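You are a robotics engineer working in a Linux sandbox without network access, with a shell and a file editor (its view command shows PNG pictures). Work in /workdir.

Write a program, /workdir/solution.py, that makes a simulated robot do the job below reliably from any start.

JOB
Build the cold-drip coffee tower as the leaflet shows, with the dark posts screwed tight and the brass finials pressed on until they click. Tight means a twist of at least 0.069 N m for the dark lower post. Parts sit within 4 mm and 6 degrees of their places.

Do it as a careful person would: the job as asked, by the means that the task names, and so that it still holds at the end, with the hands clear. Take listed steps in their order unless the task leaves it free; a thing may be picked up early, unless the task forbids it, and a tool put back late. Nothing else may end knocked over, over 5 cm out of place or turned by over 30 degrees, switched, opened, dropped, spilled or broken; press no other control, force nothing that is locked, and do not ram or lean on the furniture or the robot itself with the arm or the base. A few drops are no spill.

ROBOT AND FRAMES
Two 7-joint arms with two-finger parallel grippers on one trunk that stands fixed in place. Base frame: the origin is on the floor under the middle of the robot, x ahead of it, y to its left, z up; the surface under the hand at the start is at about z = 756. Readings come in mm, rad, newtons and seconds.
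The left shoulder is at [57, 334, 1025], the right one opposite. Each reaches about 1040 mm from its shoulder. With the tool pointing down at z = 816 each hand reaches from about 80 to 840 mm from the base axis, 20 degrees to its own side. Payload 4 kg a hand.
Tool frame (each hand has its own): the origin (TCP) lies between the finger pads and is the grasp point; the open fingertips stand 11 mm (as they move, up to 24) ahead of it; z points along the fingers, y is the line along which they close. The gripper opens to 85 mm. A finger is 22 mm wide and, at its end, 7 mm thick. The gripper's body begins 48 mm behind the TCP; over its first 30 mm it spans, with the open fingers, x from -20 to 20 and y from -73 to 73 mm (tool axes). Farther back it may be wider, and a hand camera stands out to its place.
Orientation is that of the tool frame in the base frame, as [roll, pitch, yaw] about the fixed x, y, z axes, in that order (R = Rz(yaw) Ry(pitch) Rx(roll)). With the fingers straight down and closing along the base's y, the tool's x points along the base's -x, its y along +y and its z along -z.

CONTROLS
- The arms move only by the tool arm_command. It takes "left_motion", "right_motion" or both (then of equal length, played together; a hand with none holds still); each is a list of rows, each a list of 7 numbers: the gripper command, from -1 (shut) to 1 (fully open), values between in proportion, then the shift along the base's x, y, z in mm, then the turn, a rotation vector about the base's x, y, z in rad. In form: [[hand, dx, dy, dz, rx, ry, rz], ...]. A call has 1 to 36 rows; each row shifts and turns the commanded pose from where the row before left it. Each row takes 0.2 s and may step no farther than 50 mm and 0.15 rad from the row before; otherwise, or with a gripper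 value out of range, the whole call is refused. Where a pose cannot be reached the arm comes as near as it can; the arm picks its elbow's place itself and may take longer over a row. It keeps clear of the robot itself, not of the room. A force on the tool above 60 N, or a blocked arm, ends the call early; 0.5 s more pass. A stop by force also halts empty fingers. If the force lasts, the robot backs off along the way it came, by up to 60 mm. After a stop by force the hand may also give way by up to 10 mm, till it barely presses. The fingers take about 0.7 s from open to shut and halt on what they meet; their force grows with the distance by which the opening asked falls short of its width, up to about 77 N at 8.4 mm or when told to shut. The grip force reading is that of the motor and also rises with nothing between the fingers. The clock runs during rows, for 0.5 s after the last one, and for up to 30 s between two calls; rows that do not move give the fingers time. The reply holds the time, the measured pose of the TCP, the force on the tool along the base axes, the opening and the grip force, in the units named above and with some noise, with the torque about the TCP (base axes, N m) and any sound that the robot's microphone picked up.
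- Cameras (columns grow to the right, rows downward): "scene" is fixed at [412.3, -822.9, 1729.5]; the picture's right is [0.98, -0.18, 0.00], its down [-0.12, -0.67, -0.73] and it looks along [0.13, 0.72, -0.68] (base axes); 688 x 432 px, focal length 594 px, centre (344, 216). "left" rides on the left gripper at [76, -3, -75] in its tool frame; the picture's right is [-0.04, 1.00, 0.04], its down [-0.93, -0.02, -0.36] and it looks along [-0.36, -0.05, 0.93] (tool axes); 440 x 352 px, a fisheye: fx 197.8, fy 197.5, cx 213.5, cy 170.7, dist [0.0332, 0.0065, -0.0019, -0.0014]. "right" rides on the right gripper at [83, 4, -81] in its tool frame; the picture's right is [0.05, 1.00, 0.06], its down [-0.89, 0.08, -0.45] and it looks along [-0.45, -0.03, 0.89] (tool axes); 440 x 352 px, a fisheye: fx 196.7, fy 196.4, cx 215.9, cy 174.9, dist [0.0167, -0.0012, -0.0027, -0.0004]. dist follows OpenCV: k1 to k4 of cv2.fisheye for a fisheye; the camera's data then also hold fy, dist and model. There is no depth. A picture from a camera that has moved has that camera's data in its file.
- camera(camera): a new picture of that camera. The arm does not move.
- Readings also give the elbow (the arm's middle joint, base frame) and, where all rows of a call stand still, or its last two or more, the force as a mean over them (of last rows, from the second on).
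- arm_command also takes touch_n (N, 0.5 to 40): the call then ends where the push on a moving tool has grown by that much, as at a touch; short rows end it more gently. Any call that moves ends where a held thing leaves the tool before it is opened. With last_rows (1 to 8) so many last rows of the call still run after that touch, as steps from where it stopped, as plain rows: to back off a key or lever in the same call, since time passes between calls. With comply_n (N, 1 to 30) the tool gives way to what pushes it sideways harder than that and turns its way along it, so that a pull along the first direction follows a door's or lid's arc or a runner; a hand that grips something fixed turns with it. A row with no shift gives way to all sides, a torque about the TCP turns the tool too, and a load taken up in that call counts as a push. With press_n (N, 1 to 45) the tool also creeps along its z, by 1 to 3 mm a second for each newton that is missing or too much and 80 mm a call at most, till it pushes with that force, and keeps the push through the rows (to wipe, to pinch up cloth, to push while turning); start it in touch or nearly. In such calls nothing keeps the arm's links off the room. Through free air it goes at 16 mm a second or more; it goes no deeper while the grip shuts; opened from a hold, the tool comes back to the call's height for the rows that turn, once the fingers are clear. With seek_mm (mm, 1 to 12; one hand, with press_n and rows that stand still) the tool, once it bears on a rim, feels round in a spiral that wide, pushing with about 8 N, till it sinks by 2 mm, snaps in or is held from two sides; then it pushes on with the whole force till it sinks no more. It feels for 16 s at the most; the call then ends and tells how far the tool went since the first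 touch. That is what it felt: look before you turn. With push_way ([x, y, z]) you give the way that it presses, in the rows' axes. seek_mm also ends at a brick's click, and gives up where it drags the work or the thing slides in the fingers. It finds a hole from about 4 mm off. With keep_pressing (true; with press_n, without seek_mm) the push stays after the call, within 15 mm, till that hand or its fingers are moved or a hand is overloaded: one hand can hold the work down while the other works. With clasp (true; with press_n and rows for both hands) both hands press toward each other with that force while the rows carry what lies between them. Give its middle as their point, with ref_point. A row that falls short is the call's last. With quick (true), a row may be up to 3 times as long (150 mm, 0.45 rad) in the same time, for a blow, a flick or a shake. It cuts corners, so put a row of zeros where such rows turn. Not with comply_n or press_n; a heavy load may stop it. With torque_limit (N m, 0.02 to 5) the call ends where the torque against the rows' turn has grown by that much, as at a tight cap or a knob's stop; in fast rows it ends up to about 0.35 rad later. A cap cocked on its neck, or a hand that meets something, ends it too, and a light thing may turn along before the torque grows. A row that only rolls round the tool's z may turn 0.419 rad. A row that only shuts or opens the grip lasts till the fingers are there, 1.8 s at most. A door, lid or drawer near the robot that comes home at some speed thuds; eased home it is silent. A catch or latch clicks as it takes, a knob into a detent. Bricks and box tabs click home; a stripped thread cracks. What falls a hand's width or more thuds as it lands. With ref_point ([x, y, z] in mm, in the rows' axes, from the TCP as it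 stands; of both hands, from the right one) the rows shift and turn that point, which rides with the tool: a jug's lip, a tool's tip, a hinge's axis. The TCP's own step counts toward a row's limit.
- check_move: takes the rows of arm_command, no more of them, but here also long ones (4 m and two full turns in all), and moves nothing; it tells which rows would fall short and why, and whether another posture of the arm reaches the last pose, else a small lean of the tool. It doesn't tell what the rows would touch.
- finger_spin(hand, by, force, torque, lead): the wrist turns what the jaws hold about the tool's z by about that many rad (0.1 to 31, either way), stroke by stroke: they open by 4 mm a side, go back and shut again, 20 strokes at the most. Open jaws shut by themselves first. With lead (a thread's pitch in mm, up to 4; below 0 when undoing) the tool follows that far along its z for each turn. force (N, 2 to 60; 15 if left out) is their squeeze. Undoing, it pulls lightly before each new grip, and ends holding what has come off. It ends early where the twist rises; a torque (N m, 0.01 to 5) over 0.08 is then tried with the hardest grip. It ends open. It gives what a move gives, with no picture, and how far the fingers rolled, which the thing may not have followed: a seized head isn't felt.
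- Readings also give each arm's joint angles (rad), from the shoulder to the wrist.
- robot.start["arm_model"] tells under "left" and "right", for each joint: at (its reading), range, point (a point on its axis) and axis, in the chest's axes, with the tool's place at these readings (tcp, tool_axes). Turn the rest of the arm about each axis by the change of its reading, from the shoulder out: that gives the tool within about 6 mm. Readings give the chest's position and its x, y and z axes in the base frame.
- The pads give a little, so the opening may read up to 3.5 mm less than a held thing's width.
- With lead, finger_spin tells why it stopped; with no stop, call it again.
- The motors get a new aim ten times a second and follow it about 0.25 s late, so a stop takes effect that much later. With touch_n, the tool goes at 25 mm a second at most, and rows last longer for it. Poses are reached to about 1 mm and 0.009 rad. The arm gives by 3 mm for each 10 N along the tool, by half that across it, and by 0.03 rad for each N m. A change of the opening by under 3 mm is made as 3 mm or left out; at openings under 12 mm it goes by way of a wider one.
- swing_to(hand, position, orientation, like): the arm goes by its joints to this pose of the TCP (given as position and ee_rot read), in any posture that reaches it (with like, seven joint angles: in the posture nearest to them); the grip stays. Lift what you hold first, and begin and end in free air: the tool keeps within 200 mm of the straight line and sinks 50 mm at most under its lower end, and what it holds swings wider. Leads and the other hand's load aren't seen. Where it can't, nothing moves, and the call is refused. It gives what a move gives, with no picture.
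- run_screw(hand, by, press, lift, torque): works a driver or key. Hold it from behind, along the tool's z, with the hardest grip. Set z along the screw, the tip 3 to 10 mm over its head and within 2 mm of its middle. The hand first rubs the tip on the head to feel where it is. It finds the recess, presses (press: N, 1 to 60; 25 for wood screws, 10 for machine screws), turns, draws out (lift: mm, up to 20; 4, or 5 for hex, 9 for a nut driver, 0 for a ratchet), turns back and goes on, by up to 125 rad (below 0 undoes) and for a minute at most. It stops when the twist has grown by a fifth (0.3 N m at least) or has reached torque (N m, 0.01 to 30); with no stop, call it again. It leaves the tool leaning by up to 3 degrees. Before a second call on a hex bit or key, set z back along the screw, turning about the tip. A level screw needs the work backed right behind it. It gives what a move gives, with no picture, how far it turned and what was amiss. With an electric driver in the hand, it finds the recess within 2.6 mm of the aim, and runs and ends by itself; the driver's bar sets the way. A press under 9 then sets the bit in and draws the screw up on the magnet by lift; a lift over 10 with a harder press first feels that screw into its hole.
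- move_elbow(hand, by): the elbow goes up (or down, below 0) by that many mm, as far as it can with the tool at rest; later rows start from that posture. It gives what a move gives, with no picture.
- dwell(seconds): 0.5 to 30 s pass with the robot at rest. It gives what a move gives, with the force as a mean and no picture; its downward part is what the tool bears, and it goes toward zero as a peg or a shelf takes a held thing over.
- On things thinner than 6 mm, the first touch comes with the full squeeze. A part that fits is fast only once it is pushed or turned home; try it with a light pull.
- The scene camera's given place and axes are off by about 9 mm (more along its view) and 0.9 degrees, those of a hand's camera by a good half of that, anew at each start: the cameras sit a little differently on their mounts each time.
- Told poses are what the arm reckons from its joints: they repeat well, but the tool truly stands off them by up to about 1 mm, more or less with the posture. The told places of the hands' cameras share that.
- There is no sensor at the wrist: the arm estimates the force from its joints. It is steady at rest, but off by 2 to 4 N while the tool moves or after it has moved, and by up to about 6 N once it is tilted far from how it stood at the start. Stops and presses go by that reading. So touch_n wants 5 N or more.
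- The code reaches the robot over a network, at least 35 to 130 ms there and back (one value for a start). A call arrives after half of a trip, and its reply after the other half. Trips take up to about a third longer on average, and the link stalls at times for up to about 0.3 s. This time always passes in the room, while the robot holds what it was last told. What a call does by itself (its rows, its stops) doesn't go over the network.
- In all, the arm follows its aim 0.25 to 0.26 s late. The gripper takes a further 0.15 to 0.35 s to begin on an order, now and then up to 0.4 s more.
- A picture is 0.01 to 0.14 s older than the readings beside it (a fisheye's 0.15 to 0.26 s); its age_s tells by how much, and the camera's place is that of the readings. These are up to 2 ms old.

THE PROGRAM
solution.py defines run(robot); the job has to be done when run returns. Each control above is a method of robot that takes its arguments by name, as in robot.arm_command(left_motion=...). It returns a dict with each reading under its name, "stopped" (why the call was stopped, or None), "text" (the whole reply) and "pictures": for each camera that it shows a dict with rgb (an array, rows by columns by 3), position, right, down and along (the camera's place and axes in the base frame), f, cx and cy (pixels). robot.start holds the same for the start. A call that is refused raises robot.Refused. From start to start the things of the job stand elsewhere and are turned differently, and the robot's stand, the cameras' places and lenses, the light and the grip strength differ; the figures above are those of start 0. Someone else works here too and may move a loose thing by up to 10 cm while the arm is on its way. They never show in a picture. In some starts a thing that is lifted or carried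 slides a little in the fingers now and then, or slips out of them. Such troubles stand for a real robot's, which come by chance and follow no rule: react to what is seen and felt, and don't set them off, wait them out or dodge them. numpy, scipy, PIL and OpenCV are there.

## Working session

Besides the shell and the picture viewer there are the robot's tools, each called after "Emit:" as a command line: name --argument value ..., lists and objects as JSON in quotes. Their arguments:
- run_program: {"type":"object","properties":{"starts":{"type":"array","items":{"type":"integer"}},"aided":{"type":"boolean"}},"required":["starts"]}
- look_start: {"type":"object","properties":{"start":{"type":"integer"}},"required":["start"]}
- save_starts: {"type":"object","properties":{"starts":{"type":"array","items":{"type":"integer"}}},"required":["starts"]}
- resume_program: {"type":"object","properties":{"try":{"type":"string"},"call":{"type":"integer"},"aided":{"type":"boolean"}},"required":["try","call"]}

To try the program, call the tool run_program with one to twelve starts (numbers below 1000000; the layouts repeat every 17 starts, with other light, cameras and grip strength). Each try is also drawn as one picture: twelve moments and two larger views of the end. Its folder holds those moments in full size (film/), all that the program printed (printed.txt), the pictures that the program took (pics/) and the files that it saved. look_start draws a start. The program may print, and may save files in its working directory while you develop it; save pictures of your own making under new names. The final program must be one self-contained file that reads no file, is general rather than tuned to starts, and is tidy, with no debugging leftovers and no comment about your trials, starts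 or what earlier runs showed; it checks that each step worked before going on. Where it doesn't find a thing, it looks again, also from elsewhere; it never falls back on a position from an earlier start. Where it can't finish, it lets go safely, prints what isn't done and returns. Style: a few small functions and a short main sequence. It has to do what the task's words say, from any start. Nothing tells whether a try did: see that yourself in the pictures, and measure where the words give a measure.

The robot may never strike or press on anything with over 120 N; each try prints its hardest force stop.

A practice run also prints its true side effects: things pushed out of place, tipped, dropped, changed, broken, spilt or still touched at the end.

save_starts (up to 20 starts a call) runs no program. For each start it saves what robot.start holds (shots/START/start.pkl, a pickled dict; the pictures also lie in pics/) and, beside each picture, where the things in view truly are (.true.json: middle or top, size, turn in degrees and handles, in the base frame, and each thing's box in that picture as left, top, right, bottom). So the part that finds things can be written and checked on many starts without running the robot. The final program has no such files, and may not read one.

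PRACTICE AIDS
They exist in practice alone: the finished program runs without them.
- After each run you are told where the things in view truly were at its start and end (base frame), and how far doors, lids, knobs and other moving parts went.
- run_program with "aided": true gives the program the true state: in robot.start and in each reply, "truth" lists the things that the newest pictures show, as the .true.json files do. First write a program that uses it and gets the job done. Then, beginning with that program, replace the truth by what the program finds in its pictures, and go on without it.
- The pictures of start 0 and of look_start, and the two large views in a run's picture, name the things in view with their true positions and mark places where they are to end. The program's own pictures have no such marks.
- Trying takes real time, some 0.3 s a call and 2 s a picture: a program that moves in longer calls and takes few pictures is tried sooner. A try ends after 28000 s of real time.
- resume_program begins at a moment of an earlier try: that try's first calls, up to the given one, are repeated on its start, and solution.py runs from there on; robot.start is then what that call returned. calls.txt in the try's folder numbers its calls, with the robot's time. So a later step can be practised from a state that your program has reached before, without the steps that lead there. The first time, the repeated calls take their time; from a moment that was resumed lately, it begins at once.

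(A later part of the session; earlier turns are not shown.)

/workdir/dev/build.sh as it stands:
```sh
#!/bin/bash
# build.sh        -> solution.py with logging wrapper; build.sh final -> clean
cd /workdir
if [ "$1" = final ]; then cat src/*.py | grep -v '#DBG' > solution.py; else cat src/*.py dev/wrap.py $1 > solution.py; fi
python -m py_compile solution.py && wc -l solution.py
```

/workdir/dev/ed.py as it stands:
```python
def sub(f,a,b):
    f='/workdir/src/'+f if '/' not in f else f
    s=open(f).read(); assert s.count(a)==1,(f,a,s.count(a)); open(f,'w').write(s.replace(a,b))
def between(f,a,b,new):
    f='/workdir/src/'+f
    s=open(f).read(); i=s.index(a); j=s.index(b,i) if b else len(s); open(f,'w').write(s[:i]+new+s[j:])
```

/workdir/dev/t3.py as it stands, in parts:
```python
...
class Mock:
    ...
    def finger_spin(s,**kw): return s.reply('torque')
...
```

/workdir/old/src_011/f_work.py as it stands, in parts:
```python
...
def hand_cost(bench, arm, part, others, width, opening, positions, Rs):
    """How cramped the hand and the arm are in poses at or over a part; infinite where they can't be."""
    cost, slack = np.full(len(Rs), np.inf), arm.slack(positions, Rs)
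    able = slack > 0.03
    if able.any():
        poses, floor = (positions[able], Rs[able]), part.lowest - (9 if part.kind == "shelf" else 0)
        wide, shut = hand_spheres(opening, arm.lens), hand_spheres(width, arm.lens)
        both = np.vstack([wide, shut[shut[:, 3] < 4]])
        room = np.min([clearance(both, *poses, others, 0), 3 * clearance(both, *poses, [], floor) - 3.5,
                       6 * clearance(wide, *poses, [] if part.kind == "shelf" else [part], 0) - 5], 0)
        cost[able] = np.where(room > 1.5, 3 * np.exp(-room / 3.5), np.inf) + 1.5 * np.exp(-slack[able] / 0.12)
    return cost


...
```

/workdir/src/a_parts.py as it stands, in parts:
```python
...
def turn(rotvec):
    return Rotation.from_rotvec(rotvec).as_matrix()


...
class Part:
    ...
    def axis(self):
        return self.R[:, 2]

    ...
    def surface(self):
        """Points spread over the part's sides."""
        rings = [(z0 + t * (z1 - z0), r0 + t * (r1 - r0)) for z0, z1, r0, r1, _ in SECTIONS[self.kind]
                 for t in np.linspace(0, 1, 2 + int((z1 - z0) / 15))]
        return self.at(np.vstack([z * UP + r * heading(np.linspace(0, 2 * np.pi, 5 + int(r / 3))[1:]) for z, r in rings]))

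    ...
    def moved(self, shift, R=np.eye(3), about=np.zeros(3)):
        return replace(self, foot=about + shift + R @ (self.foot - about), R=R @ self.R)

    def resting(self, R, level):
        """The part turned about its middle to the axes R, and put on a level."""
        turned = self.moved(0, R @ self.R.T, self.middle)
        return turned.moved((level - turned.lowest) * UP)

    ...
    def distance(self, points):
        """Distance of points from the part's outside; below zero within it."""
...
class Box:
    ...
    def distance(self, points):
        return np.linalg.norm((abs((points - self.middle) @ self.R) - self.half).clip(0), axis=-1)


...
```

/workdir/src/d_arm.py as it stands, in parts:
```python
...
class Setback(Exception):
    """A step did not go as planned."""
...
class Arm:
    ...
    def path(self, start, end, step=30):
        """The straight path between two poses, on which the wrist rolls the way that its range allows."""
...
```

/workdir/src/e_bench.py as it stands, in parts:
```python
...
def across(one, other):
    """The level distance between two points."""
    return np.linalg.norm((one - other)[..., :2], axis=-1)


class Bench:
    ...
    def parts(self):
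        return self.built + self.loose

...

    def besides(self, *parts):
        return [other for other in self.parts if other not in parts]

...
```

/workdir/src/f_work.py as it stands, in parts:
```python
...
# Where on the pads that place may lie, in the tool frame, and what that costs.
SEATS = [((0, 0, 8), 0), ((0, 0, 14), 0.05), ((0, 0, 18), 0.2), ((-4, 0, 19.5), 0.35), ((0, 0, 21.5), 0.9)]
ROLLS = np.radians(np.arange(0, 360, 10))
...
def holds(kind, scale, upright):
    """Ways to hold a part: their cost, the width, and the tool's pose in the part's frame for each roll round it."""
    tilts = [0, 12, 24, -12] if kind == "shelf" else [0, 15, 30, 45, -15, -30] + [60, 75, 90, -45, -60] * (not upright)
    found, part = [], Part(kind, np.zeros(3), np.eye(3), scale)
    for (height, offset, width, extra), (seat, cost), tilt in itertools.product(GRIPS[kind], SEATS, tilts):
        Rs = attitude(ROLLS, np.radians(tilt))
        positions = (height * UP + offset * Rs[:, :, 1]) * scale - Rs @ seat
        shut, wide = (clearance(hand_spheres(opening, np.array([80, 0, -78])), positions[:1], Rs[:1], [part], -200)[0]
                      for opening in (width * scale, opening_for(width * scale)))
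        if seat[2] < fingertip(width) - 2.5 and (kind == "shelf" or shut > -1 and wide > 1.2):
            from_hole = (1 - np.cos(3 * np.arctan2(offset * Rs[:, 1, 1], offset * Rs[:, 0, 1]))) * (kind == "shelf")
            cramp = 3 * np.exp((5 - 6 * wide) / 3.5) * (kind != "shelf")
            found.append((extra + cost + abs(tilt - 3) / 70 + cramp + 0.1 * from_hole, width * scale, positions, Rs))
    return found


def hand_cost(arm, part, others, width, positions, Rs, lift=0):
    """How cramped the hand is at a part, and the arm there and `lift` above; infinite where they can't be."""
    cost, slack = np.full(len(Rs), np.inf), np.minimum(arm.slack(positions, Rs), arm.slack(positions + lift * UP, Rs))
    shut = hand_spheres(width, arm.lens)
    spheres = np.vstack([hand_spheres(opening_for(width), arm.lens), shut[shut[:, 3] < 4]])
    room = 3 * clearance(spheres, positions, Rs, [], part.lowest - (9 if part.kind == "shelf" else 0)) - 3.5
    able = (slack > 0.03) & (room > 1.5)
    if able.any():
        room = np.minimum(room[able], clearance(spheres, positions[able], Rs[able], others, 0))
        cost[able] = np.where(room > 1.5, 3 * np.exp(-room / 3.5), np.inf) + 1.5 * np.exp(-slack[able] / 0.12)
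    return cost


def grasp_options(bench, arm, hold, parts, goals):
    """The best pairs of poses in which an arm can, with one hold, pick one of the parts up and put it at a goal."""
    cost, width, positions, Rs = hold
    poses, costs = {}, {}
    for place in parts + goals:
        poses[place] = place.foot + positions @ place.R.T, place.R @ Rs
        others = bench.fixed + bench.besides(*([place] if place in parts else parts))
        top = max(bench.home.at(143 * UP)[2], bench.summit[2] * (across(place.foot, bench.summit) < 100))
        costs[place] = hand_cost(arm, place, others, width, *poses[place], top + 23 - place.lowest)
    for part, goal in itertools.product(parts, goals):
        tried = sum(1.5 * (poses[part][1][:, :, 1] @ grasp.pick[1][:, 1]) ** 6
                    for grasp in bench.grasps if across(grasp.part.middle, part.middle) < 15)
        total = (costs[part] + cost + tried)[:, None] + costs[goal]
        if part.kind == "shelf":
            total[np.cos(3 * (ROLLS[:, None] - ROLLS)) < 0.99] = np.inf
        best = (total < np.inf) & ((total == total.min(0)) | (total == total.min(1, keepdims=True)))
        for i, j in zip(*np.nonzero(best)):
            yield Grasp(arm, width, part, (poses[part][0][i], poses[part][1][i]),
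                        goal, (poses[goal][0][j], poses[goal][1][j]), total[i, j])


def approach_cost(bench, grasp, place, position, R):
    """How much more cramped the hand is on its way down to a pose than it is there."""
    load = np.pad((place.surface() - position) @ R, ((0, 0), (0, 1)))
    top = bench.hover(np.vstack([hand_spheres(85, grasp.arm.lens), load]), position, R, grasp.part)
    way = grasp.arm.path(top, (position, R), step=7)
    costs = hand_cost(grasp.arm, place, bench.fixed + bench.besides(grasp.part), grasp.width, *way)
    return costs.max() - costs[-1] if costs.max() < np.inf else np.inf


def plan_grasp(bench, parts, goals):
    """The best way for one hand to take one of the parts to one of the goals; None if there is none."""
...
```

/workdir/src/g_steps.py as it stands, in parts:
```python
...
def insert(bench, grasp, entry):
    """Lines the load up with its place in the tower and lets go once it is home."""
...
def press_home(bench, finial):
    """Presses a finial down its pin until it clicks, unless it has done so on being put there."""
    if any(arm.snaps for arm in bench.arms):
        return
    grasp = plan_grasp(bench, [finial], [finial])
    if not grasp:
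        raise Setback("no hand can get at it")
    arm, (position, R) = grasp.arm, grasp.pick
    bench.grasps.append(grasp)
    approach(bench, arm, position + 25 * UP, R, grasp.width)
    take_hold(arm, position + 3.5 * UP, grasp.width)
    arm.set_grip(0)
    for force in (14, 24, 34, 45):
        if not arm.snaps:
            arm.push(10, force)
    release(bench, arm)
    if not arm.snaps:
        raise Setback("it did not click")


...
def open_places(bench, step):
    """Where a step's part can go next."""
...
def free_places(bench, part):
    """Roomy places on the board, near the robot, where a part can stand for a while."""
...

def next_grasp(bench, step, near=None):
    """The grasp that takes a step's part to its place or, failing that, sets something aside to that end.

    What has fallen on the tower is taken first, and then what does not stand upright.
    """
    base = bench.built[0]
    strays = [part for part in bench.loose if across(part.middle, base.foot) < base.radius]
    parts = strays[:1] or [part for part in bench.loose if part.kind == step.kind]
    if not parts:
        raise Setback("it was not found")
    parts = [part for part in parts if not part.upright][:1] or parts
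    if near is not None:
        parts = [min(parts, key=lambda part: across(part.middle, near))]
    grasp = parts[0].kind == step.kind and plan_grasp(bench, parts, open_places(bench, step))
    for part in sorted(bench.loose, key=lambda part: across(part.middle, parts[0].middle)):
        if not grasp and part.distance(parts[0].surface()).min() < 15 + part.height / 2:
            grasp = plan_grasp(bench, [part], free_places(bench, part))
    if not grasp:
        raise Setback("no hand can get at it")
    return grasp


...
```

View /workdir/dev/a.png

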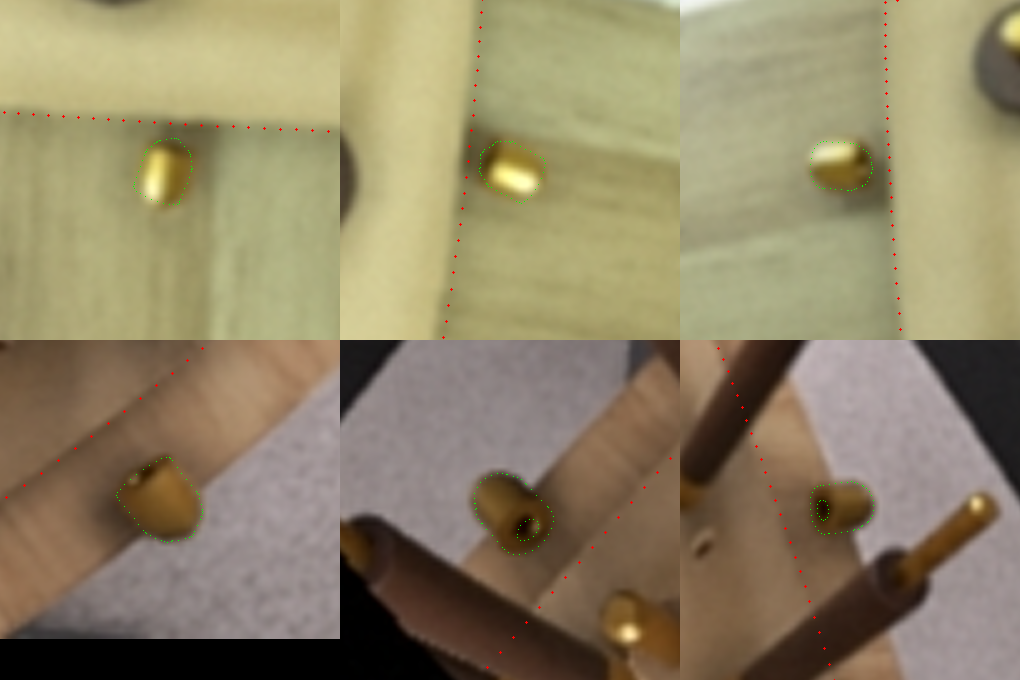

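```bash
cd /workdir && python - <<'E'
import sys; sys.path.insert(0,'/workdir/dev')
from ed import *
sub('f_work.py','((-4, 0, 19.5), 0.35), ((0, 0, 21.5), 0.9)]','((-4, 0, 19.5), 0.35), ((4, 0, 19.5), 0.45),\n         ((0, 0, 21.5), 0.9)]')
sub('f_work.py','''    tilts = [0, 12, 24, -12] if kind == "shelf" else [0, 15, 30, 45, -15, -30] + [60, 75, 90, -45, -60] * (not upright)
''','''    tilts = range(-12, 25, 12) if kind == "shelf" else range(-30, 46, 15) if upright else range(-90, 91, 15)
''')
sub('f_work.py','''def hand_cost(arm, part, others, width, positions, Rs, lift=0):
    """How cramped the hand is at a part, and the arm there and `lift` above; infinite where they can't be."""
''','''def hand_cost(arm, floor, others, width, positions, Rs, lift=0):
    """How cramped the hand is in each pose, and the arm there and `lift` above; infinite where they can't be."""
''')
sub('f_work.py','[], part.lowest - (9 if part.kind == "shelf" else 0)) - 3.5','[], floor) - 3.5')
sub('f_work.py','hand_cost(arm, place, others, width','hand_cost(arm, bench.floor(place), others, width')
sub('f_work.py','hand_cost(grasp.arm, place, bench','hand_cost(grasp.arm, bench.floor(place), bench')
sub('e_bench.py','''    def besides(self''','''    def floor(self, part):
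        return min(part.lowest, self.home.foot[2] + 2)

    def besides(self''')
E
cd dev && time python t3.py 8 16 9 12
```

```text
8 dark:r0/0.1 dark:r15/0.2 dark:r15/0.3 cara:r0/0.4 funn:r0/0.9 shel:l12/0.7 cham:r75/1.3 filt:r15/2.1 pale:r15/0.2 pale:r15/0.3 pale:r30/0.4 shel:r24/1.0 ('SETBACK', Setback('no hand can get at it'))
('SETBACK', Setback('no hand can get at it'))
('SETBACK', Setback('no hand can get at it'))
('SETBACK', Setback('no hand can get at it'))
('SETBACK', Setback('no hand can get at it'))
('SETBACK', Setback('no hand can get at it'))
('SETBACK', Setback('no hand can get at it'))
('SETBACK', Setback('no hand can get at it'))
Not done: finial, finial, finial, globe, lid. Stopped at the first of these: no hand can get at it.
| 285 calls 3393 rows 162 pics 58 s
16 dark:r0/0.1 dark:r0/0.2 dark:r15/0.3 cara:r0/0.3 funn:r0/0.8 shel:l0/0.4 cham:r0/0.2 filt:r0/1.6 pale:r0/0.1 pale:r15/0.2 pale:r15/0.2 shel:r0/0.5 fini:l90/4.8 fini:r0/2.8 fini:r0/3.1 glob:l30/0.5 lid:r15/1.0 | 348 calls 4245 rows 174 pics 38 s
9 dark:r15/0.2 dark:l15/0.2 dark:r30/0.4 cara:l0/0.4 funn:r30/2.3 shel:l0/0.4 cham:r75/1.4 filt:r15/2.1 pale:r15/0.2 pale:r30/0.4 pale:l30/0.5 shel:l0/0.5 fini:r30/3.3 fini:r30/3.3 fini:r30/3.3 glob:l15/0.4 lid:r30/1.5 | 356 calls 4659 rows 174 pics 35 s
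12 ASID:l30/0.5 dark:r15/0.2 dark:l15/0.2 dark:l15/0.3 cara:l0/0.4 funn:r15/1.6 shel:l0/0.3 cham:r30/0.4 filt:r45/2.8 pale:l15/0.2 pale:r30/0.4 pale:l30/0.5 shel:l12/0.5 fini:l30/2.5 fini:r30/2.9 fini:l30/3.0 glob:l30/0.5 lid:l30/1.3 | 364 calls 4729 rows 180 pics 34 s/workdir/src/d_arm.py:54: UserWarning: Gimbal lock detected. Setting third angle to zero since it is not possible to uniquely determine all angles.
  reply = getattr(self.robot, control)(**arguments)

real	2m44.397s
user	2m44.261s
sys	0m0.072s
```

```bash
cd /workdir && python - <<'E'
import sys; sys.path.insert(0,'/workdir/dev')
from ed import *
sub('g_steps.py','''def next_grasp(''','''def better_lies(bench, part, goals):
    """Free places in which a part that lies flat could be laid so that a hand can take it to a goal or stand it up."""
    places = free_places(bench, part) if abs(part.axis[2]) < 0.2 else []
    lies = [part.moved(place.foot - part.middle).resting(turn(angle * UP) @ part.R, place.foot[2])
            for place in places[:2] for angle in range(6)]
    return [lie for lie in lies if plan_grasp(bench, [lie], [goal for goal in goals + places if goal.kind == part.kind])]


def next_grasp(''')
between('g_steps.py','    grasp = parts[0].kind == step.kind and','    if not grasp:\n        raise Setback("no hand can get at it")\n    return grasp','''    goals = open_places(bench, step)
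    grasp = parts[0].kind == step.kind and plan_grasp(bench, parts, goals)
    for part in sorted(bench.loose, key=lambda part: across(part.middle, parts[0].middle)):
        if not grasp and part.distance(parts[0].surface()).min() < 15 + part.height / 2:
            grasp = (plan_grasp(bench, [part], free_places(bench, part))
                     or plan_grasp(bench, [part], better_lies(bench, part, goals)))
''')
E
cd dev && time python t3.py 8 2>&1 | tail -5
```

```text
/workdir/src/d_arm.py:54: UserWarning: Gimbal lock detected. Setting third angle to zero since it is not possible to uniquely determine all angles.
  reply = getattr(self.robot, control)(**arguments)
8 dark:r0/0.1 dark:r15/0.2 dark:r15/0.3 cara:r0/0.4 funn:r0/0.9 shel:l12/0.7 cham:r75/1.3 filt:r15/2.1 pale:r15/0.2 pale:r15/0.3 pale:r30/0.4 shel:r24/1.0 fini:r15/4.5 ('SETBACK', Setback('no hand can bring it to its place'))
fini:l90/4.1 fini:r0/3.1 fini:r30/3.5 glob:l30/0.5 lid:r15/1.1 | 368 calls 4583 rows 186 pics 140 s
real	2m19.989s
user	2m19.517s
sys	0m0.072s
```

```bash
cd /workdir && dev/build.sh
```

```text
1530 solution.py
```

Emit:
run_program --starts '[1,2,3,4,5,6,7,8,10,11,12,16]' --aided true

```text
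start 1: the program ran to its end; ended at 1289 s after 358 calls; force stops 0; side effects: none; picture: runs/017_start1/film.png
truly, at the start (base frame, mm): tower base middle [555.0, 215.0, 785.0], turned -77.0 degrees; pale upper post middle [567.0, 56.0, 831.0], turned -77.0 degrees; pale upper post middle [583.0, 19.0, 831.0], turned -126.0 degrees; pale upper post middle [601.0, -66.0, 831.0], turned -130.0 degrees; round shelf middle [601.0, 406.0, 784.0], turned -77.0 degrees; round shelf middle [453.0, 490.0, 784.0], turned 118.0 degrees; small glass carafe middle [436.0, 339.0, 806.0], turned -77.0 degrees; china funnel middle [712.0, 18.0, 780.0], turned 136.0 degrees; glass brew chamber middle [657.0, 49.0, 808.0], turned 151.0 degrees; lift-out filter middle [807.0, -14.0, 803.0], turned -8.0 degrees; glass water globe middle [601.0, 556.0, 812.0], turned -77.0 degrees; globe lid middle [739.0, -100.0, 782.0], turned 120.0 degrees; dark lower post middle [495.0, 40.0, 839.0], turned -77.0 degrees; brass finial middle [502.0, -138.0, 780.0], turned -21.0 degrees; dark lower post middle [483.0, -4.0, 839.0], turned -107.0 degrees; brass finial middle [640.0, -63.0, 780.0], turned -124.0 degrees
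truly, at the end (base frame, mm): tower base middle [550.0, 220.0, 785.0], turned -82.0 degrees; pale upper post middle [568.0, 56.0, 831.0], turned -77.0 degrees; pale upper post middle [583.0, 19.0, 831.0], turned -126.0 degrees; pale upper post middle [602.0, -66.0, 831.0], turned -130.0 degrees; round shelf middle [550.0, 220.0, 897.0], turned 38.0 degrees; round shelf middle [454.0, 490.0, 784.0], turned 118.0 degrees; small glass carafe middle [550.0, 220.0, 827.0], turned -123.0 degrees; china funnel middle [551.0, 220.0, 866.0], turned -137.0 degrees; glass brew chamber middle [657.0, 49.0, 808.0], turned 151.0 degrees; lift-out filter middle [807.0, -14.0, 803.0], turned -8.0 degrees; glass water globe middle [602.0, 555.0, 812.0], turned -77.0 degrees; globe lid middle [739.0, -100.0, 782.0], turned 120.0 degrees; dark lower post middle [512.0, 268.0, 859.0], turned 159.0 degrees; brass finial middle [502.0, -138.0, 780.0], turned -21.0 degrees; dark lower post middle [527.0, 164.0, 859.0], turned -54.0 degrees; brass finial middle [641.0, -63.0, 780.0], turned -124.0 degrees
Not done: shelf, chamber, filter, pale post, pale post, pale post, shelf, finial, finial, finial, globe, lid. Stopped at the first of these: the tower does not look as it should.

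start 2: the program ran to its end; ended at 1833 s after 601 calls; force stops 0; side effects: none; picture: runs/017_start2/film.png
truly, at the start (base frame, mm): tower base middle [624.0, -32.0, 778.0], turned -100.0 degrees; pale upper post middle [575.0, -183.0, 824.0], turned -100.0 degrees; pale upper post middle [574.0, -250.0, 824.0], turned -102.0 degrees; pale upper post middle [564.0, -302.0, 824.0], turned -96.0 degrees; round shelf middle [740.0, 126.0, 778.0], turned -100.0 degrees; round shelf middle [601.0, 266.0, 778.0], turned -2.0 degrees; small glass carafe middle [563.0, 128.0, 800.0], turned -100.0 degrees; china funnel middle [614.0, -293.0, 774.0], turned -122.0 degrees; glass brew chamber middle [689.0, -241.0, 801.0], turned -47.0 degrees; lift-out filter middle [467.0, -352.0, 807.0], turned -85.0 degrees; glass water globe middle [799.0, 264.0, 806.0], turned -100.0 degrees; globe lid middle [664.0, -379.0, 776.0], turned -148.0 degrees; dark lower post middle [502.0, -171.0, 832.0], turned -100.0 degrees; brass finial middle [764.0, -331.0, 762.0], turned 46.0 degrees; dark lower post middle [507.0, -225.0, 832.0], turned -77.0 degrees; brass finial middle [418.0, -321.0, 762.0], turned -165.0 degrees
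truly, at the end (base frame, mm): tower base middle [625.0, -31.0, 778.0], turned -101.0 degrees; pale upper post middle [685.0, -43.0, 957.0], turned 168.0 degrees; pale upper post middle [605.0, 27.0, 957.0], turned -157.0 degrees; pale upper post middle [584.0, -77.0, 957.0], turned -150.0 degrees; round shelf middle [625.0, -31.0, 1006.0], turned -101.0 degrees; round shelf middle [625.0, -32.0, 890.0], turned 139.0 degrees; small glass carafe middle [624.0, -32.0, 820.0], turned -83.0 degrees; glass brew chamber middle [625.0, -32.0, 918.0], turned 0.0 degrees; glass water globe middle [625.0, -32.0, 1038.0], turned -171.0 degrees; globe lid middle [625.0, -32.0, 1088.0], turned 170.0 degrees; dark lower post middle [584.0, -77.0, 852.0], turned 113.0 degrees; brass finial middle [685.0, -43.0, 1022.0], turned 83.0 degrees; dark lower post middle [605.0, 26.0, 852.0], turned 105.0 degrees; brass finial middle [605.0, 27.0, 1022.0], turned 134.0 degrees; dark lower post middle [684.0, -43.0, 852.0], turned -103.0 degrees; brass finial middle [584.0, -77.0, 1022.0], turned 179.0 degrees

start 3: the program ran to its end; ended at 1731 s after 586 calls; force stops 0; side effects: none; picture: runs/017_start3/film.png
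truly, at the start (base frame, mm): tower base middle [495.0, 94.0, 774.0], turned -89.0 degrees; pale upper post middle [470.0, -88.0, 821.0], turned -81.0 degrees; pale upper post middle [450.0, -125.0, 821.0], turned -139.0 degrees; pale upper post middle [494.0, -175.0, 821.0], turned 0.0 degrees; round shelf middle [584.0, 277.0, 773.0], turned -89.0 degrees; round shelf middle [438.0, 372.0, 773.0], turned -59.0 degrees; small glass carafe middle [402.0, 246.0, 796.0], turned -89.0 degrees; china funnel middle [517.0, -249.0, 769.0], turned 24.0 degrees; glass brew chamber middle [640.0, 71.0, 797.0], turned -170.0 degrees; lift-out filter middle [419.0, -238.0, 803.0], turned -58.0 degrees; glass water globe middle [617.0, 429.0, 802.0], turned -89.0 degrees; globe lid middle [647.0, -177.0, 771.0], turned -110.0 degrees; dark lower post middle [397.0, -70.0, 829.0], turned -89.0 degrees; brass finial middle [363.0, -206.0, 769.0], turned -83.0 degrees; dark lower post middle [401.0, -105.0, 829.0], turned 11.0 degrees; brass finial middle [477.0, -276.0, 769.0], turned -4.0 degrees
truly, at the end (base frame, mm): tower base middle [494.0, 95.0, 774.0], turned -90.0 degrees; pale upper post middle [462.0, 150.0, 959.0], turned -21.0 degrees; pale upper post middle [557.0, 95.0, 959.0], turned -50.0 degrees; pale upper post middle [462.0, 41.0, 959.0], turned -60.0 degrees; round shelf middle [494.0, 95.0, 890.0], turned -90.0 degrees; round shelf middle [494.0, 95.0, 1009.0], turned 30.0 degrees; small glass carafe middle [494.0, 95.0, 817.0], turned -109.0 degrees; glass brew chamber middle [493.0, 95.0, 918.0], turned 50.0 degrees; lift-out filter middle [492.0, 94.0, 928.0], turned 113.0 degrees; glass water globe middle [493.0, 94.0, 1042.0], turned -60.0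 degrees; globe lid middle [494.0, 95.0, 1095.0], turned -9.0 degrees; dark lower post middle [462.0, 41.0, 850.0], turned 100.0 degrees; brass finial middle [462.0, 150.0, 1026.0], turned -72.0 degrees; dark lower post middle [462.0, 150.0, 850.0], turned 110.0 degrees; brass finial middle [462.0, 41.0, 1026.0], turned 16.0 degrees; dark lower post middle [557.0, 95.0, 850.0], turned -8.0 degrees

start 4: the program ran to its end; ended at 1847 s after 602 calls; force stops 0; side effects: none; picture: runs/017_start4/film.png
truly, at the start (base frame, mm): tower base middle [619.0, 118.0, 779.0], turned -83.0 degrees; pale upper post middle [605.0, -56.0, 827.0], turned -14.0 degrees; pale upper post middle [630.0, -95.0, 827.0], turned 45.0 degrees; pale upper post middle [615.0, -183.0, 827.0], turned 157.0 degrees; round shelf middle [687.0, 314.0, 778.0], turned -83.0 degrees; round shelf middle [508.0, 413.0, 778.0], turned -153.0 degrees; small glass carafe middle [507.0, 261.0, 801.0], turned -83.0 degrees; china funnel middle [855.0, -144.0, 762.0], turned 5.0 degrees; glass brew chamber middle [792.0, 41.0, 803.0], turned -73.0 degrees; lift-out filter middle [514.0, -165.0, 809.0], turned 7.0 degrees; glass water globe middle [703.0, 472.0, 808.0], turned -83.0 degrees; globe lid middle [737.0, -52.0, 776.0], turned 15.0 degrees; dark lower post middle [524.0, -64.0, 836.0], turned 153.0 degrees; brass finial middle [661.0, -167.0, 773.0], turned -139.0 degrees; dark lower post middle [548.0, -135.0, 836.0], turned -177.0 degrees; brass finial middle [749.0, -135.0, 773.0], turned -81.0 degrees
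truly, at the end (base frame, mm): tower base middle [617.0, 117.0, 779.0], turned -86.0 degrees; pale upper post middle [581.0, 171.0, 968.0], turned 10.0 degrees; pale upper post middle [681.0, 122.0, 968.0], turned 0.0 degrees; pale upper post middle [589.0, 59.0, 968.0], turned 140.0 degrees; round shelf middle [618.0, 117.0, 897.0], turned -86.0 degrees; round shelf middle [617.0, 117.0, 1019.0], turned 34.0 degrees; small glass carafe middle [618.0, 117.0, 823.0], turned -18.0 degrees; glass brew chamber middle [618.0, 116.0, 926.0], turned -157.0 degrees; lift-out filter middle [619.0, 116.0, 936.0], turned 52.0 degrees; glass water globe middle [618.0, 118.0, 1053.0], turned -99.0 degrees; globe lid middle [619.0, 117.0, 1107.0], turned -31.0 degrees; dark lower post middle [589.0, 59.0, 857.0], turned 114.0 degrees; brass finial middle [581.0, 171.0, 1037.0], turned -34.0 degrees; dark lower post middle [581.0, 171.0, 857.0], turned -125.0 degrees; brass finial middle [589.0, 59.0, 1037.0], turned -77.0 degrees; dark lower post middle [681.0, 122.0, 857.0], turned 61.0 degrees

start 5: the program ran to its end; ended at 1715 s after 584 calls; force stops 0; side effects: none; picture: runs/017_start5/film.png
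truly, at the start (base frame, mm): tower base middle [487.0, 72.0, 778.0], turned -93.0 degrees; pale upper post middle [440.0, -114.0, 827.0], turned 40.0 degrees; pale upper post middle [444.0, -168.0, 827.0], turned 170.0 degrees; pale upper post middle [456.0, -200.0, 827.0], turned 121.0 degrees; round shelf middle [591.0, 255.0, 777.0], turned -93.0 degrees; round shelf middle [421.0, 375.0, 777.0], turned -146.0 degrees; small glass carafe middle [401.0, 235.0, 801.0], turned -93.0 degrees; china funnel middle [672.0, -215.0, 767.0], turned -116.0 degrees; glass brew chamber middle [575.0, -85.0, 803.0], turned 78.0 degrees; lift-out filter middle [442.0, -294.0, 809.0], turned 88.0 degrees; glass water globe middle [636.0, 409.0, 808.0], turned -93.0 degrees; globe lid middle [578.0, -308.0, 775.0], turned 91.0 degrees; dark lower post middle [366.0, -113.0, 836.0], turned 171.0 degrees; brass finial middle [314.0, -159.0, 761.0], turned 109.0 degrees; dark lower post middle [350.0, -155.0, 836.0], turned 114.0 degrees; brass finial middle [608.0, -133.0, 773.0], turned -152.0 degrees
truly, at the end (base frame, mm): tower base middle [491.0, 76.0, 778.0], turned -96.0 degrees; pale upper post middle [464.0, 136.0, 970.0], turned 68.0 degrees; pale upper post middle [453.0, 23.0, 970.0], turned -77.0 degrees; round shelf middle [491.0, 76.0, 898.0], turned -96.0 degrees; round shelf middle [490.0, 77.0, 1022.0], turned -96.0 degrees; small glass carafe middle [491.0, 76.0, 823.0], turned 72.0 degrees; china funnel middle [492.0, 76.0, 865.0], turned -49.0 degrees; glass brew chamber middle [492.0, 76.0, 928.0], turned -140.0 degrees; lift-out filter middle [490.0, 75.0, 938.0], turned -18.0 degrees; glass water globe middle [490.0, 76.0, 1057.0], turned -79.0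 degrees; globe lid middle [490.0, 77.0, 1111.0], turned -135.0 degrees; dark lower post middle [453.0, 23.0, 858.0], turned -44.0 degrees; brass finial middle [464.0, 136.0, 1040.0], turned -166.0 degrees; dark lower post middle [556.0, 70.0, 858.0], turned 30.0 degrees; brass finial middle [453.0, 23.0, 1040.0], turned -138.0 degrees; dark lower post middle [464.0, 136.0, 858.0], turned -30.0 degrees

start 6: the program ran to its end; ended at 1935 s after 654 calls; force stops 0; side effects: none; picture: runs/017_start6/film.png
truly, at the start (base frame, mm): tower base middle [561.0, 142.0, 773.0], turned -88.0 degrees; pale upper post middle [554.0, -36.0, 821.0], turned 125.0 degrees; pale upper post middle [544.0, -94.0, 821.0], turned 30.0 degrees; pale upper post middle [524.0, -144.0, 821.0], turned -103.0 degrees; round shelf middle [647.0, 328.0, 772.0], turned -88.0 degrees; round shelf middle [492.0, 425.0, 772.0], turned -24.0 degrees; small glass carafe middle [465.0, 293.0, 795.0], turned -88.0 degrees; china funnel middle [741.0, -134.0, 768.0], turned 166.0 degrees; glass brew chamber middle [688.0, 38.0, 797.0], turned -25.0 degrees; lift-out filter middle [661.0, -76.0, 803.0], turned 153.0 degrees; glass water globe middle [677.0, 482.0, 802.0], turned -88.0 degrees; globe lid middle [680.0, -197.0, 770.0], turned -167.0 degrees; dark lower post middle [444.0, -38.0, 829.0], turned -83.0 degrees; brass finial middle [596.0, -146.0, 768.0], turned -44.0 degrees; dark lower post middle [458.0, -74.0, 829.0], turned -86.0 degrees; brass finial middle [495.0, -221.0, 768.0], turned -105.0 degrees
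truly, at the end (base frame, mm): tower base middle [562.0, 142.0, 773.0], turned -88.0 degrees; pale upper post middle [529.0, 196.0, 960.0], turned 168.0 degrees; pale upper post middle [532.0, 86.0, 960.0], turned 92.0 degrees; pale upper post middle [626.0, 144.0, 960.0], turned -51.0 degrees; round shelf middle [563.0, 141.0, 890.0], turned -88.0 degrees; round shelf middle [562.0, 142.0, 1011.0], turned 152.0 degrees; small glass carafe middle [563.0, 142.0, 817.0], turned -106.0 degrees; glass brew chamber middle [563.0, 141.0, 919.0], turned 8.0 degrees; lift-out filter middle [565.0, 141.0, 929.0], turned 143.0 degrees; glass water globe middle [563.0, 141.0, 1044.0], turned -172.0 degrees; globe lid middle [563.0, 142.0, 1097.0], turned 169.0 degrees; dark lower post middle [529.0, 196.0, 850.0], turned -43.0 degrees; brass finial middle [532.0, 86.0, 1028.0], turned 88.0 degrees; dark lower post middle [532.0, 86.0, 850.0], turned -76.0 degrees; brass finial middle [529.0, 196.0, 1028.0], turned -37.0 degrees; dark lower post middle [626.0, 144.0, 850.0], turned 61.0 degrees

start 7: the program ran to its end; ended at 2599 s after 888 calls; force stops 0; side effects: none; picture: runs/017_start7/film.png
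truly, at the start (base frame, mm): tower base middle [557.0, 137.0, 775.0], turned -81.0 degrees; pale upper post middle [560.0, -24.0, 822.0], turned -81.0 degrees; pale upper post middle [570.0, -66.0, 822.0], turned 153.0 degrees; pale upper post middle [570.0, -146.0, 822.0], turned 144.0 degrees; round shelf middle [616.0, 327.0, 774.0], turned -81.0 degrees; round shelf middle [449.0, 422.0, 774.0], turned 77.0 degrees; small glass carafe middle [445.0, 271.0, 797.0], turned -81.0 degrees; china funnel middle [601.0, -200.0, 771.0], turned -29.0 degrees; glass brew chamber middle [697.0, 90.0, 798.0], turned 159.0 degrees; lift-out filter middle [796.0, -87.0, 793.0], turned -38.0 degrees; glass water globe middle [626.0, 479.0, 803.0], turned -81.0 degrees; globe lid middle [734.0, -153.0, 772.0], turned 166.0 degrees; dark lower post middle [486.0, -36.0, 830.0], turned -81.0 degrees; brass finial middle [469.0, -99.0, 770.0], turned -174.0 degrees; dark lower post middle [502.0, -104.0, 830.0], turned -113.0 degrees; brass finial middle [529.0, -89.0, 770.0], turned -76.0 degrees
truly, at the end (base frame, mm): tower base middle [557.0, 137.0, 775.0], turned -81.0 degrees; pale upper post middle [518.0, 184.0, 957.0], turned -52.0 degrees; pale upper post middle [536.0, 79.0, 957.0], turned -158.0 degrees; pale upper post middle [618.0, 146.0, 957.0], turned 163.0 degrees; round shelf middle [558.0, 136.0, 889.0], turned 39.0 degrees; round shelf middle [558.0, 136.0, 1006.0], turned 160.0 degrees; small glass carafe middle [557.0, 136.0, 817.0], turned -32.0 degrees; glass brew chamber middle [558.0, 135.0, 916.0], turned 69.0 degrees; lift-out filter middle [559.0, 135.0, 926.0], turned 2.0 degrees; glass water globe middle [627.0, 479.0, 803.0], turned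 -81.0 degrees; globe lid middle [734.0, -153.0, 772.0], turned 166.0 degrees; dark lower post middle [518.0, 184.0, 850.0], turned -9.0 degrees; brass finial middle [536.0, 79.0, 1022.0], turned -165.0 degrees; dark lower post middle [536.0, 79.0, 850.0], turned -5.0 degrees; brass finial middle [518.0, 184.0, 1022.0], turned -107.0 degrees; dark lower post middle [618.0, 147.0, 850.0], turned -158.0 degrees
Not done: finial, globe, lid. Stopped at the first of these: it was not found.

start 8: the program ran to its end; ended at 1871 s after 529 calls; force stops 0; side effects: none; picture: runs/017_start8/film.png
truly, at the start (base frame, mm): tower base middle [622.0, -114.0, 789.0], turned -95.0 degrees; pale upper post middle [586.0, -270.0, 836.0], turned -95.0 degrees; pale upper post middle [569.0, -323.0, 836.0], turned 79.0 degrees; pale upper post middle [561.0, -361.0, 836.0], turned 53.0 degrees; round shelf middle [725.0, 55.0, 788.0], turned -95.0 degrees; round shelf middle [586.0, 193.0, 788.0], turned -162.0 degrees; small glass carafe middle [546.0, 42.0, 811.0], turned -95.0 degrees; china funnel middle [663.0, -344.0, 785.0], turned 37.0 degrees; glass brew chamber middle [822.0, -202.0, 802.0], turned -85.0 degrees; lift-out filter middle [621.0, -466.0, 818.0], turned 93.0 degrees; glass water globe middle [772.0, 199.0, 817.0], turned -95.0 degrees; globe lid middle [701.0, -438.0, 787.0], turned -77.0 degrees; dark lower post middle [511.0, -264.0, 843.0], turned -95.0 degrees; brass finial middle [614.0, -304.0, 784.0], turned 157.0 degrees; dark lower post middle [501.0, -310.0, 843.0], turned -38.0 degrees; brass finial middle [723.0, -312.0, 784.0], turned -112.0 degrees
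truly, at the end (base frame, mm): tower base middle [628.0, -110.0, 789.0], turned -97.0 degrees; pale upper post middle [590.0, -159.0, 970.0], turned -144.0 degrees; pale upper post middle [689.0, -118.0, 970.0], turned -1.0 degrees; pale upper post middle [604.0, -54.0, 970.0], turned -6.0 degrees; round shelf middle [628.0, -111.0, 1019.0], turned -97.0 degrees; round shelf middle [628.0, -110.0, 902.0], turned -97.0 degrees; small glass carafe middle [628.0, -110.0, 831.0], turned -173.0 degrees; glass brew chamber middle [628.0, -111.0, 930.0], turned -136.0 degrees; lift-out filter middle [629.0, -111.0, 940.0], turned 66.0 degrees; glass water globe middle [772.0, 199.0, 817.0], turned -95.0 degrees; globe lid middle [701.0, -438.0, 787.0], turned -77.0 degrees; dark lower post middle [590.0, -159.0, 864.0], turned -165.0 degrees; brass finial middle [614.0, -304.0, 784.0], turned 157.0 degrees; dark lower post middle [604.0, -54.0, 864.0], turned -135.0 degrees; brass finial middle [723.0, -312.0, 784.0], turned -112.0 degrees; dark lower post middle [689.0, -118.0, 864.0], turned 78.0 degrees
Not done: finial, finial, finial, globe, lid. Stopped at the first of these: no hand can get at it.

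start 10: the program ran to its end; ended at 1634 s after 575 calls; force stops 0; side effects: none; picture: runs/017_start10/film.png
truly, at the start (base frame, mm): tower base middle [547.0, -76.0, 792.0], turned -91.0 degrees; pale upper post middle [521.0, -238.0, 839.0], turned -91.0 degrees; pale upper post middle [507.0, -299.0, 839.0], turned -31.0 degrees; pale upper post middle [534.0, -340.0, 839.0], turned 29.0 degrees; round shelf middle [640.0, 103.0, 791.0], turned -91.0 degrees; round shelf middle [497.0, 201.0, 791.0], turned -114.0 degrees; small glass carafe middle [459.0, 77.0, 814.0], turned -91.0 degrees; china funnel middle [668.0, -400.0, 787.0], turned -143.0 degrees; glass brew chamber middle [703.0, -178.0, 815.0], turned 177.0 degrees; lift-out filter middle [714.0, -305.0, 821.0], turned -131.0 degrees; glass water globe middle [677.0, 252.0, 820.0], turned -91.0 degrees; globe lid middle [627.0, -325.0, 789.0], turned 56.0 degrees; dark lower post middle [445.0, -236.0, 847.0], turned -91.0 degrees; brass finial middle [560.0, -397.0, 786.0], turned -170.0 degrees; dark lower post middle [421.0, -287.0, 847.0], turned 101.0 degrees; brass finial middle [427.0, -468.0, 775.0], turned -94.0 degrees
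truly, at the end (base frame, mm): tower base middle [545.0, -76.0, 792.0], turned -95.0 degrees; pale upper post middle [607.0, -81.0, 976.0], turned -149.0 degrees; pale upper post middle [509.0, -128.0, 976.0], turned 82.0 degrees; pale upper post middle [518.0, -19.0, 976.0], turned 143.0 degrees; round shelf middle [545.0, -77.0, 907.0], turned -95.0 degrees; round shelf middle [545.0, -77.0, 1025.0], turned -95.0 degrees; small glass carafe middle [545.0, -76.0, 834.0], turned -116.0 degrees; glass brew chamber middle [545.0, -76.0, 935.0], turned -148.0 degrees; glass water globe middle [545.0, -77.0, 1058.0], turned -86.0 degrees; globe lid middle [546.0, -77.0, 1110.0], turned 1.0 degrees; dark lower post middle [509.0, -128.0, 868.0], turned -117.0 degrees; brass finial middle [509.0, -128.0, 1042.0], turned -86.0 degrees; dark lower post middle [607.0, -81.0, 868.0], turned -65.0 degrees; brass finial middle [607.0, -81.0, 1042.0], turned 72.0 degrees; dark lower post middle [518.0, -19.0, 868.0], turned 179.0 degrees; brass finial middle [518.0, -19.0, 1042.0], turned -107.0 degrees

start 11: the program ran to its end; ended at 3863 s after 1194 calls; force stops 3, the hardest at 83 N; side effects: none; picture: runs/017_start11/film.png
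truly, at the start (base frame, mm): tower base middle [528.0, -163.0, 788.0], turned -102.0 degrees; pale upper post middle [471.0, -316.0, 835.0], turned -102.0 degrees; pale upper post middle [461.0, -348.0, 835.0], turned 178.0 degrees; pale upper post middle [468.0, -418.0, 835.0], turned 124.0 degrees; round shelf middle [655.0, -6.0, 787.0], turned -102.0 degrees; round shelf middle [550.0, 141.0, 787.0], turned -120.0 degrees; small glass carafe middle [472.0, 5.0, 810.0], turned -102.0 degrees; china funnel middle [583.0, -457.0, 783.0], turned -100.0 degrees; glass brew chamber middle [657.0, -268.0, 811.0], turned 98.0 degrees; lift-out filter middle [665.0, -463.0, 806.0], turned 19.0 degrees; glass water globe middle [721.0, 134.0, 816.0], turned -102.0 degrees; globe lid middle [570.0, -536.0, 785.0], turned 51.0 degrees; dark lower post middle [396.0, -300.0, 843.0], turned -102.0 degrees; brass finial middle [534.0, -354.0, 783.0], turned 149.0 degrees; dark lower post middle [395.0, -358.0, 843.0], turned -40.0 degrees; brass finial middle [305.0, -513.0, 771.0], turned 110.0 degrees
truly, at the end (base frame, mm): tower base middle [536.0, -146.0, 788.0], turned -114.0 degrees; pale upper post middle [675.0, -131.0, 835.0], turned 158.0 degrees; pale upper post middle [411.0, -245.0, 835.0], turned 178.0 degrees; pale upper post middle [554.0, -215.0, 800.0], turned -98.0 degrees; round shelf middle [655.0, -6.0, 787.0], turned -102.0 degrees; round shelf middle [551.0, 141.0, 787.0], turned -120.0 degrees; small glass carafe middle [473.0, 5.0, 810.0], turned -102.0 degrees; china funnel middle [583.0, -457.0, 783.0], turned -100.0 degrees; glass brew chamber middle [658.0, -268.0, 811.0], turned 98.0 degrees; lift-out filter middle [665.0, -463.0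, 806.0], turned 19.0 degrees; glass water globe middle [721.0, 134.0, 816.0], turned -102.0 degrees; globe lid middle [570.0, -536.0, 785.0], turned 51.0 degrees; dark lower post middle [486.0, -183.0, 864.0], turned 47.0 degrees; brass finial middle [534.0, -354.0, 783.0], turned 149.0 degrees; dark lower post middle [594.0, -172.0, 864.0], turned 131.0 degrees; brass finial middle [305.0, -513.0, 771.0], turned 110.0 degrees
Not done: dark post, carafe, funnel, shelf, chamber, filter, pale post, pale post, pale post, shelf, finial, finial, finial, globe, lid. Stopped at the first of these: it is not where it was.

start 12: the program ran to its end; ended at 1289 s after 373 calls; force stops 0; side effects: none; picture: runs/017_start12/film.png
truly, at the start (base frame, mm): tower base middle [625.0, 98.0, 793.0], turned -88.0 degrees; pale upper post middle [579.0, -71.0, 843.0], turned -118.0 degrees; pale upper post middle [617.0, -122.0, 843.0], turned -129.0 degrees; pale upper post middle [599.0, -198.0, 843.0], turned 137.0 degrees; round shelf middle [712.0, 291.0, 792.0], turned -88.0 degrees; round shelf middle [559.0, 397.0, 792.0], turned -117.0 degrees; small glass carafe middle [524.0, 254.0, 816.0], turned -88.0 degrees; china funnel middle [765.0, -128.0, 788.0], turned -120.0 degrees; glass brew chamber middle [771.0, 69.0, 818.0], turned -95.0 degrees; lift-out filter middle [855.0, -182.0, 812.0], turned -34.0 degrees; glass water globe middle [743.0, 451.0, 823.0], turned -88.0 degrees; globe lid middle [690.0, -141.0, 790.0], turned 158.0 degrees; dark lower post middle [539.0, -80.0, 851.0], turned 21.0 degrees; brass finial middle [667.0, -265.0, 788.0], turned 168.0 degrees; dark lower post middle [536.0, -145.0, 851.0], turned 145.0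 degrees; brass finial middle [553.0, -280.0, 788.0], turned 156.0 degrees
truly, at the end (base frame, mm): tower base middle [625.0, 98.0, 793.0], turned -89.0 degrees; pale upper post middle [579.0, -71.0, 843.0], turned -118.0 degrees; pale upper post middle [618.0, -122.0, 843.0], turned -129.0 degrees; pale upper post middle [599.0, -198.0, 843.0], turned 137.0 degrees; round shelf middle [713.0, 291.0, 792.0], turned -88.0 degrees; round shelf middle [625.0, 97.0, 914.0], turned 32.0 degrees; small glass carafe middle [625.0, 98.0, 838.0], turned 84.0 degrees; china funnel middle [626.0, 98.0, 880.0], turned -98.0 degrees; glass brew chamber middle [771.0, 69.0, 818.0], turned -95.0 degrees; lift-out filter middle [855.0, -182.0, 812.0], turned -34.0 degrees; glass water globe middle [744.0, 450.0, 823.0], turned -88.0 degrees; globe lid middle [690.0, -142.0, 790.0], turned 158.0 degrees; dark lower post middle [691.0, 99.0, 873.0], turned 148.0 degrees; brass finial middle [667.0, -265.0, 788.0], turned 168.0 degrees; dark lower post middle [591.0, 154.0, 873.0], turned 21.0 degrees; brass finial middle [554.0, -280.0, 788.0], turned 156.0 degrees
Not done: chamber, filter, pale post, pale post, pale post, shelf, finial, finial, finial, globe, lid. Stopped at the first of these: no hand can get at it.

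start 16: the program ran to its end; ended at 2140 s after 739 calls; force stops 0; side effects: none; picture: runs/017_start16/film.png
truly, at the start (base frame, mm): tower base middle [549.0, -137.0, 784.0], turned -101.0 degrees; pale upper post middle [494.0, -291.0, 831.0], turned -101.0 degrees; pale upper post middle [471.0, -336.0, 831.0], turned -100.0 degrees; pale upper post middle [485.0, -409.0, 831.0], turned 169.0 degrees; round shelf middle [672.0, 23.0, 783.0], turned -101.0 degrees; round shelf middle [553.0, 175.0, 783.0], turned 72.0 degrees; small glass carafe middle [489.0, 30.0, 806.0], turned -101.0 degrees; china funnel middle [578.0, -504.0, 779.0], turned -137.0 degrees; glass brew chamber middle [672.0, -237.0, 807.0], turned -125.0 degrees; lift-out filter middle [560.0, -339.0, 813.0], turned -175.0 degrees; glass water globe middle [735.0, 164.0, 812.0], turned -101.0 degrees; globe lid middle [628.0, -422.0, 781.0], turned 10.0 degrees; dark lower post middle [420.0, -276.0, 839.0], turned -101.0 degrees; brass finial middle [514.0, -508.0, 779.0], turned 32.0 degrees; dark lower post middle [405.0, -356.0, 839.0], turned -52.0 degrees; brass finial middle [339.0, -328.0, 765.0], turned 83.0 degrees
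truly, at the end (base frame, mm): tower base middle [549.0, -137.0, 784.0], turned -103.0 degrees; pale upper post middle [507.0, -183.0, 968.0], turned 57.0 degrees; pale upper post middle [611.0, -151.0, 968.0], turned -172.0 degrees; pale upper post middle [531.0, -77.0, 968.0], turned 116.0 degrees; round shelf middle [550.0, -137.0, 1018.0], turned -103.0 degrees; round shelf middle [550.0, -137.0, 899.0], turned -103.0 degrees; small glass carafe middle [550.0, -136.0, 827.0], turned -98.0 degrees; glass brew chamber middle [550.0, -137.0, 927.0], turned -79.0 degrees; lift-out filter middle [548.0, -137.0, 937.0], turned -137.0 degrees; glass water globe middle [550.0, -138.0, 1050.0], turned -104.0 degrees; globe lid middle [550.0, -138.0, 1102.0], turned -43.0 degrees; dark lower post middle [507.0, -183.0, 860.0], turned 6.0 degrees; brass finial middle [507.0, -183.0, 1034.0], turned -32.0 degrees; dark lower post middle [531.0, -77.0, 860.0], turned -91.0 degrees; brass finial middle [531.0, -77.0, 1034.0], turned 108.0 degrees; dark lower post middle [611.0, -151.0, 860.0], turned -36.0 degrees
```

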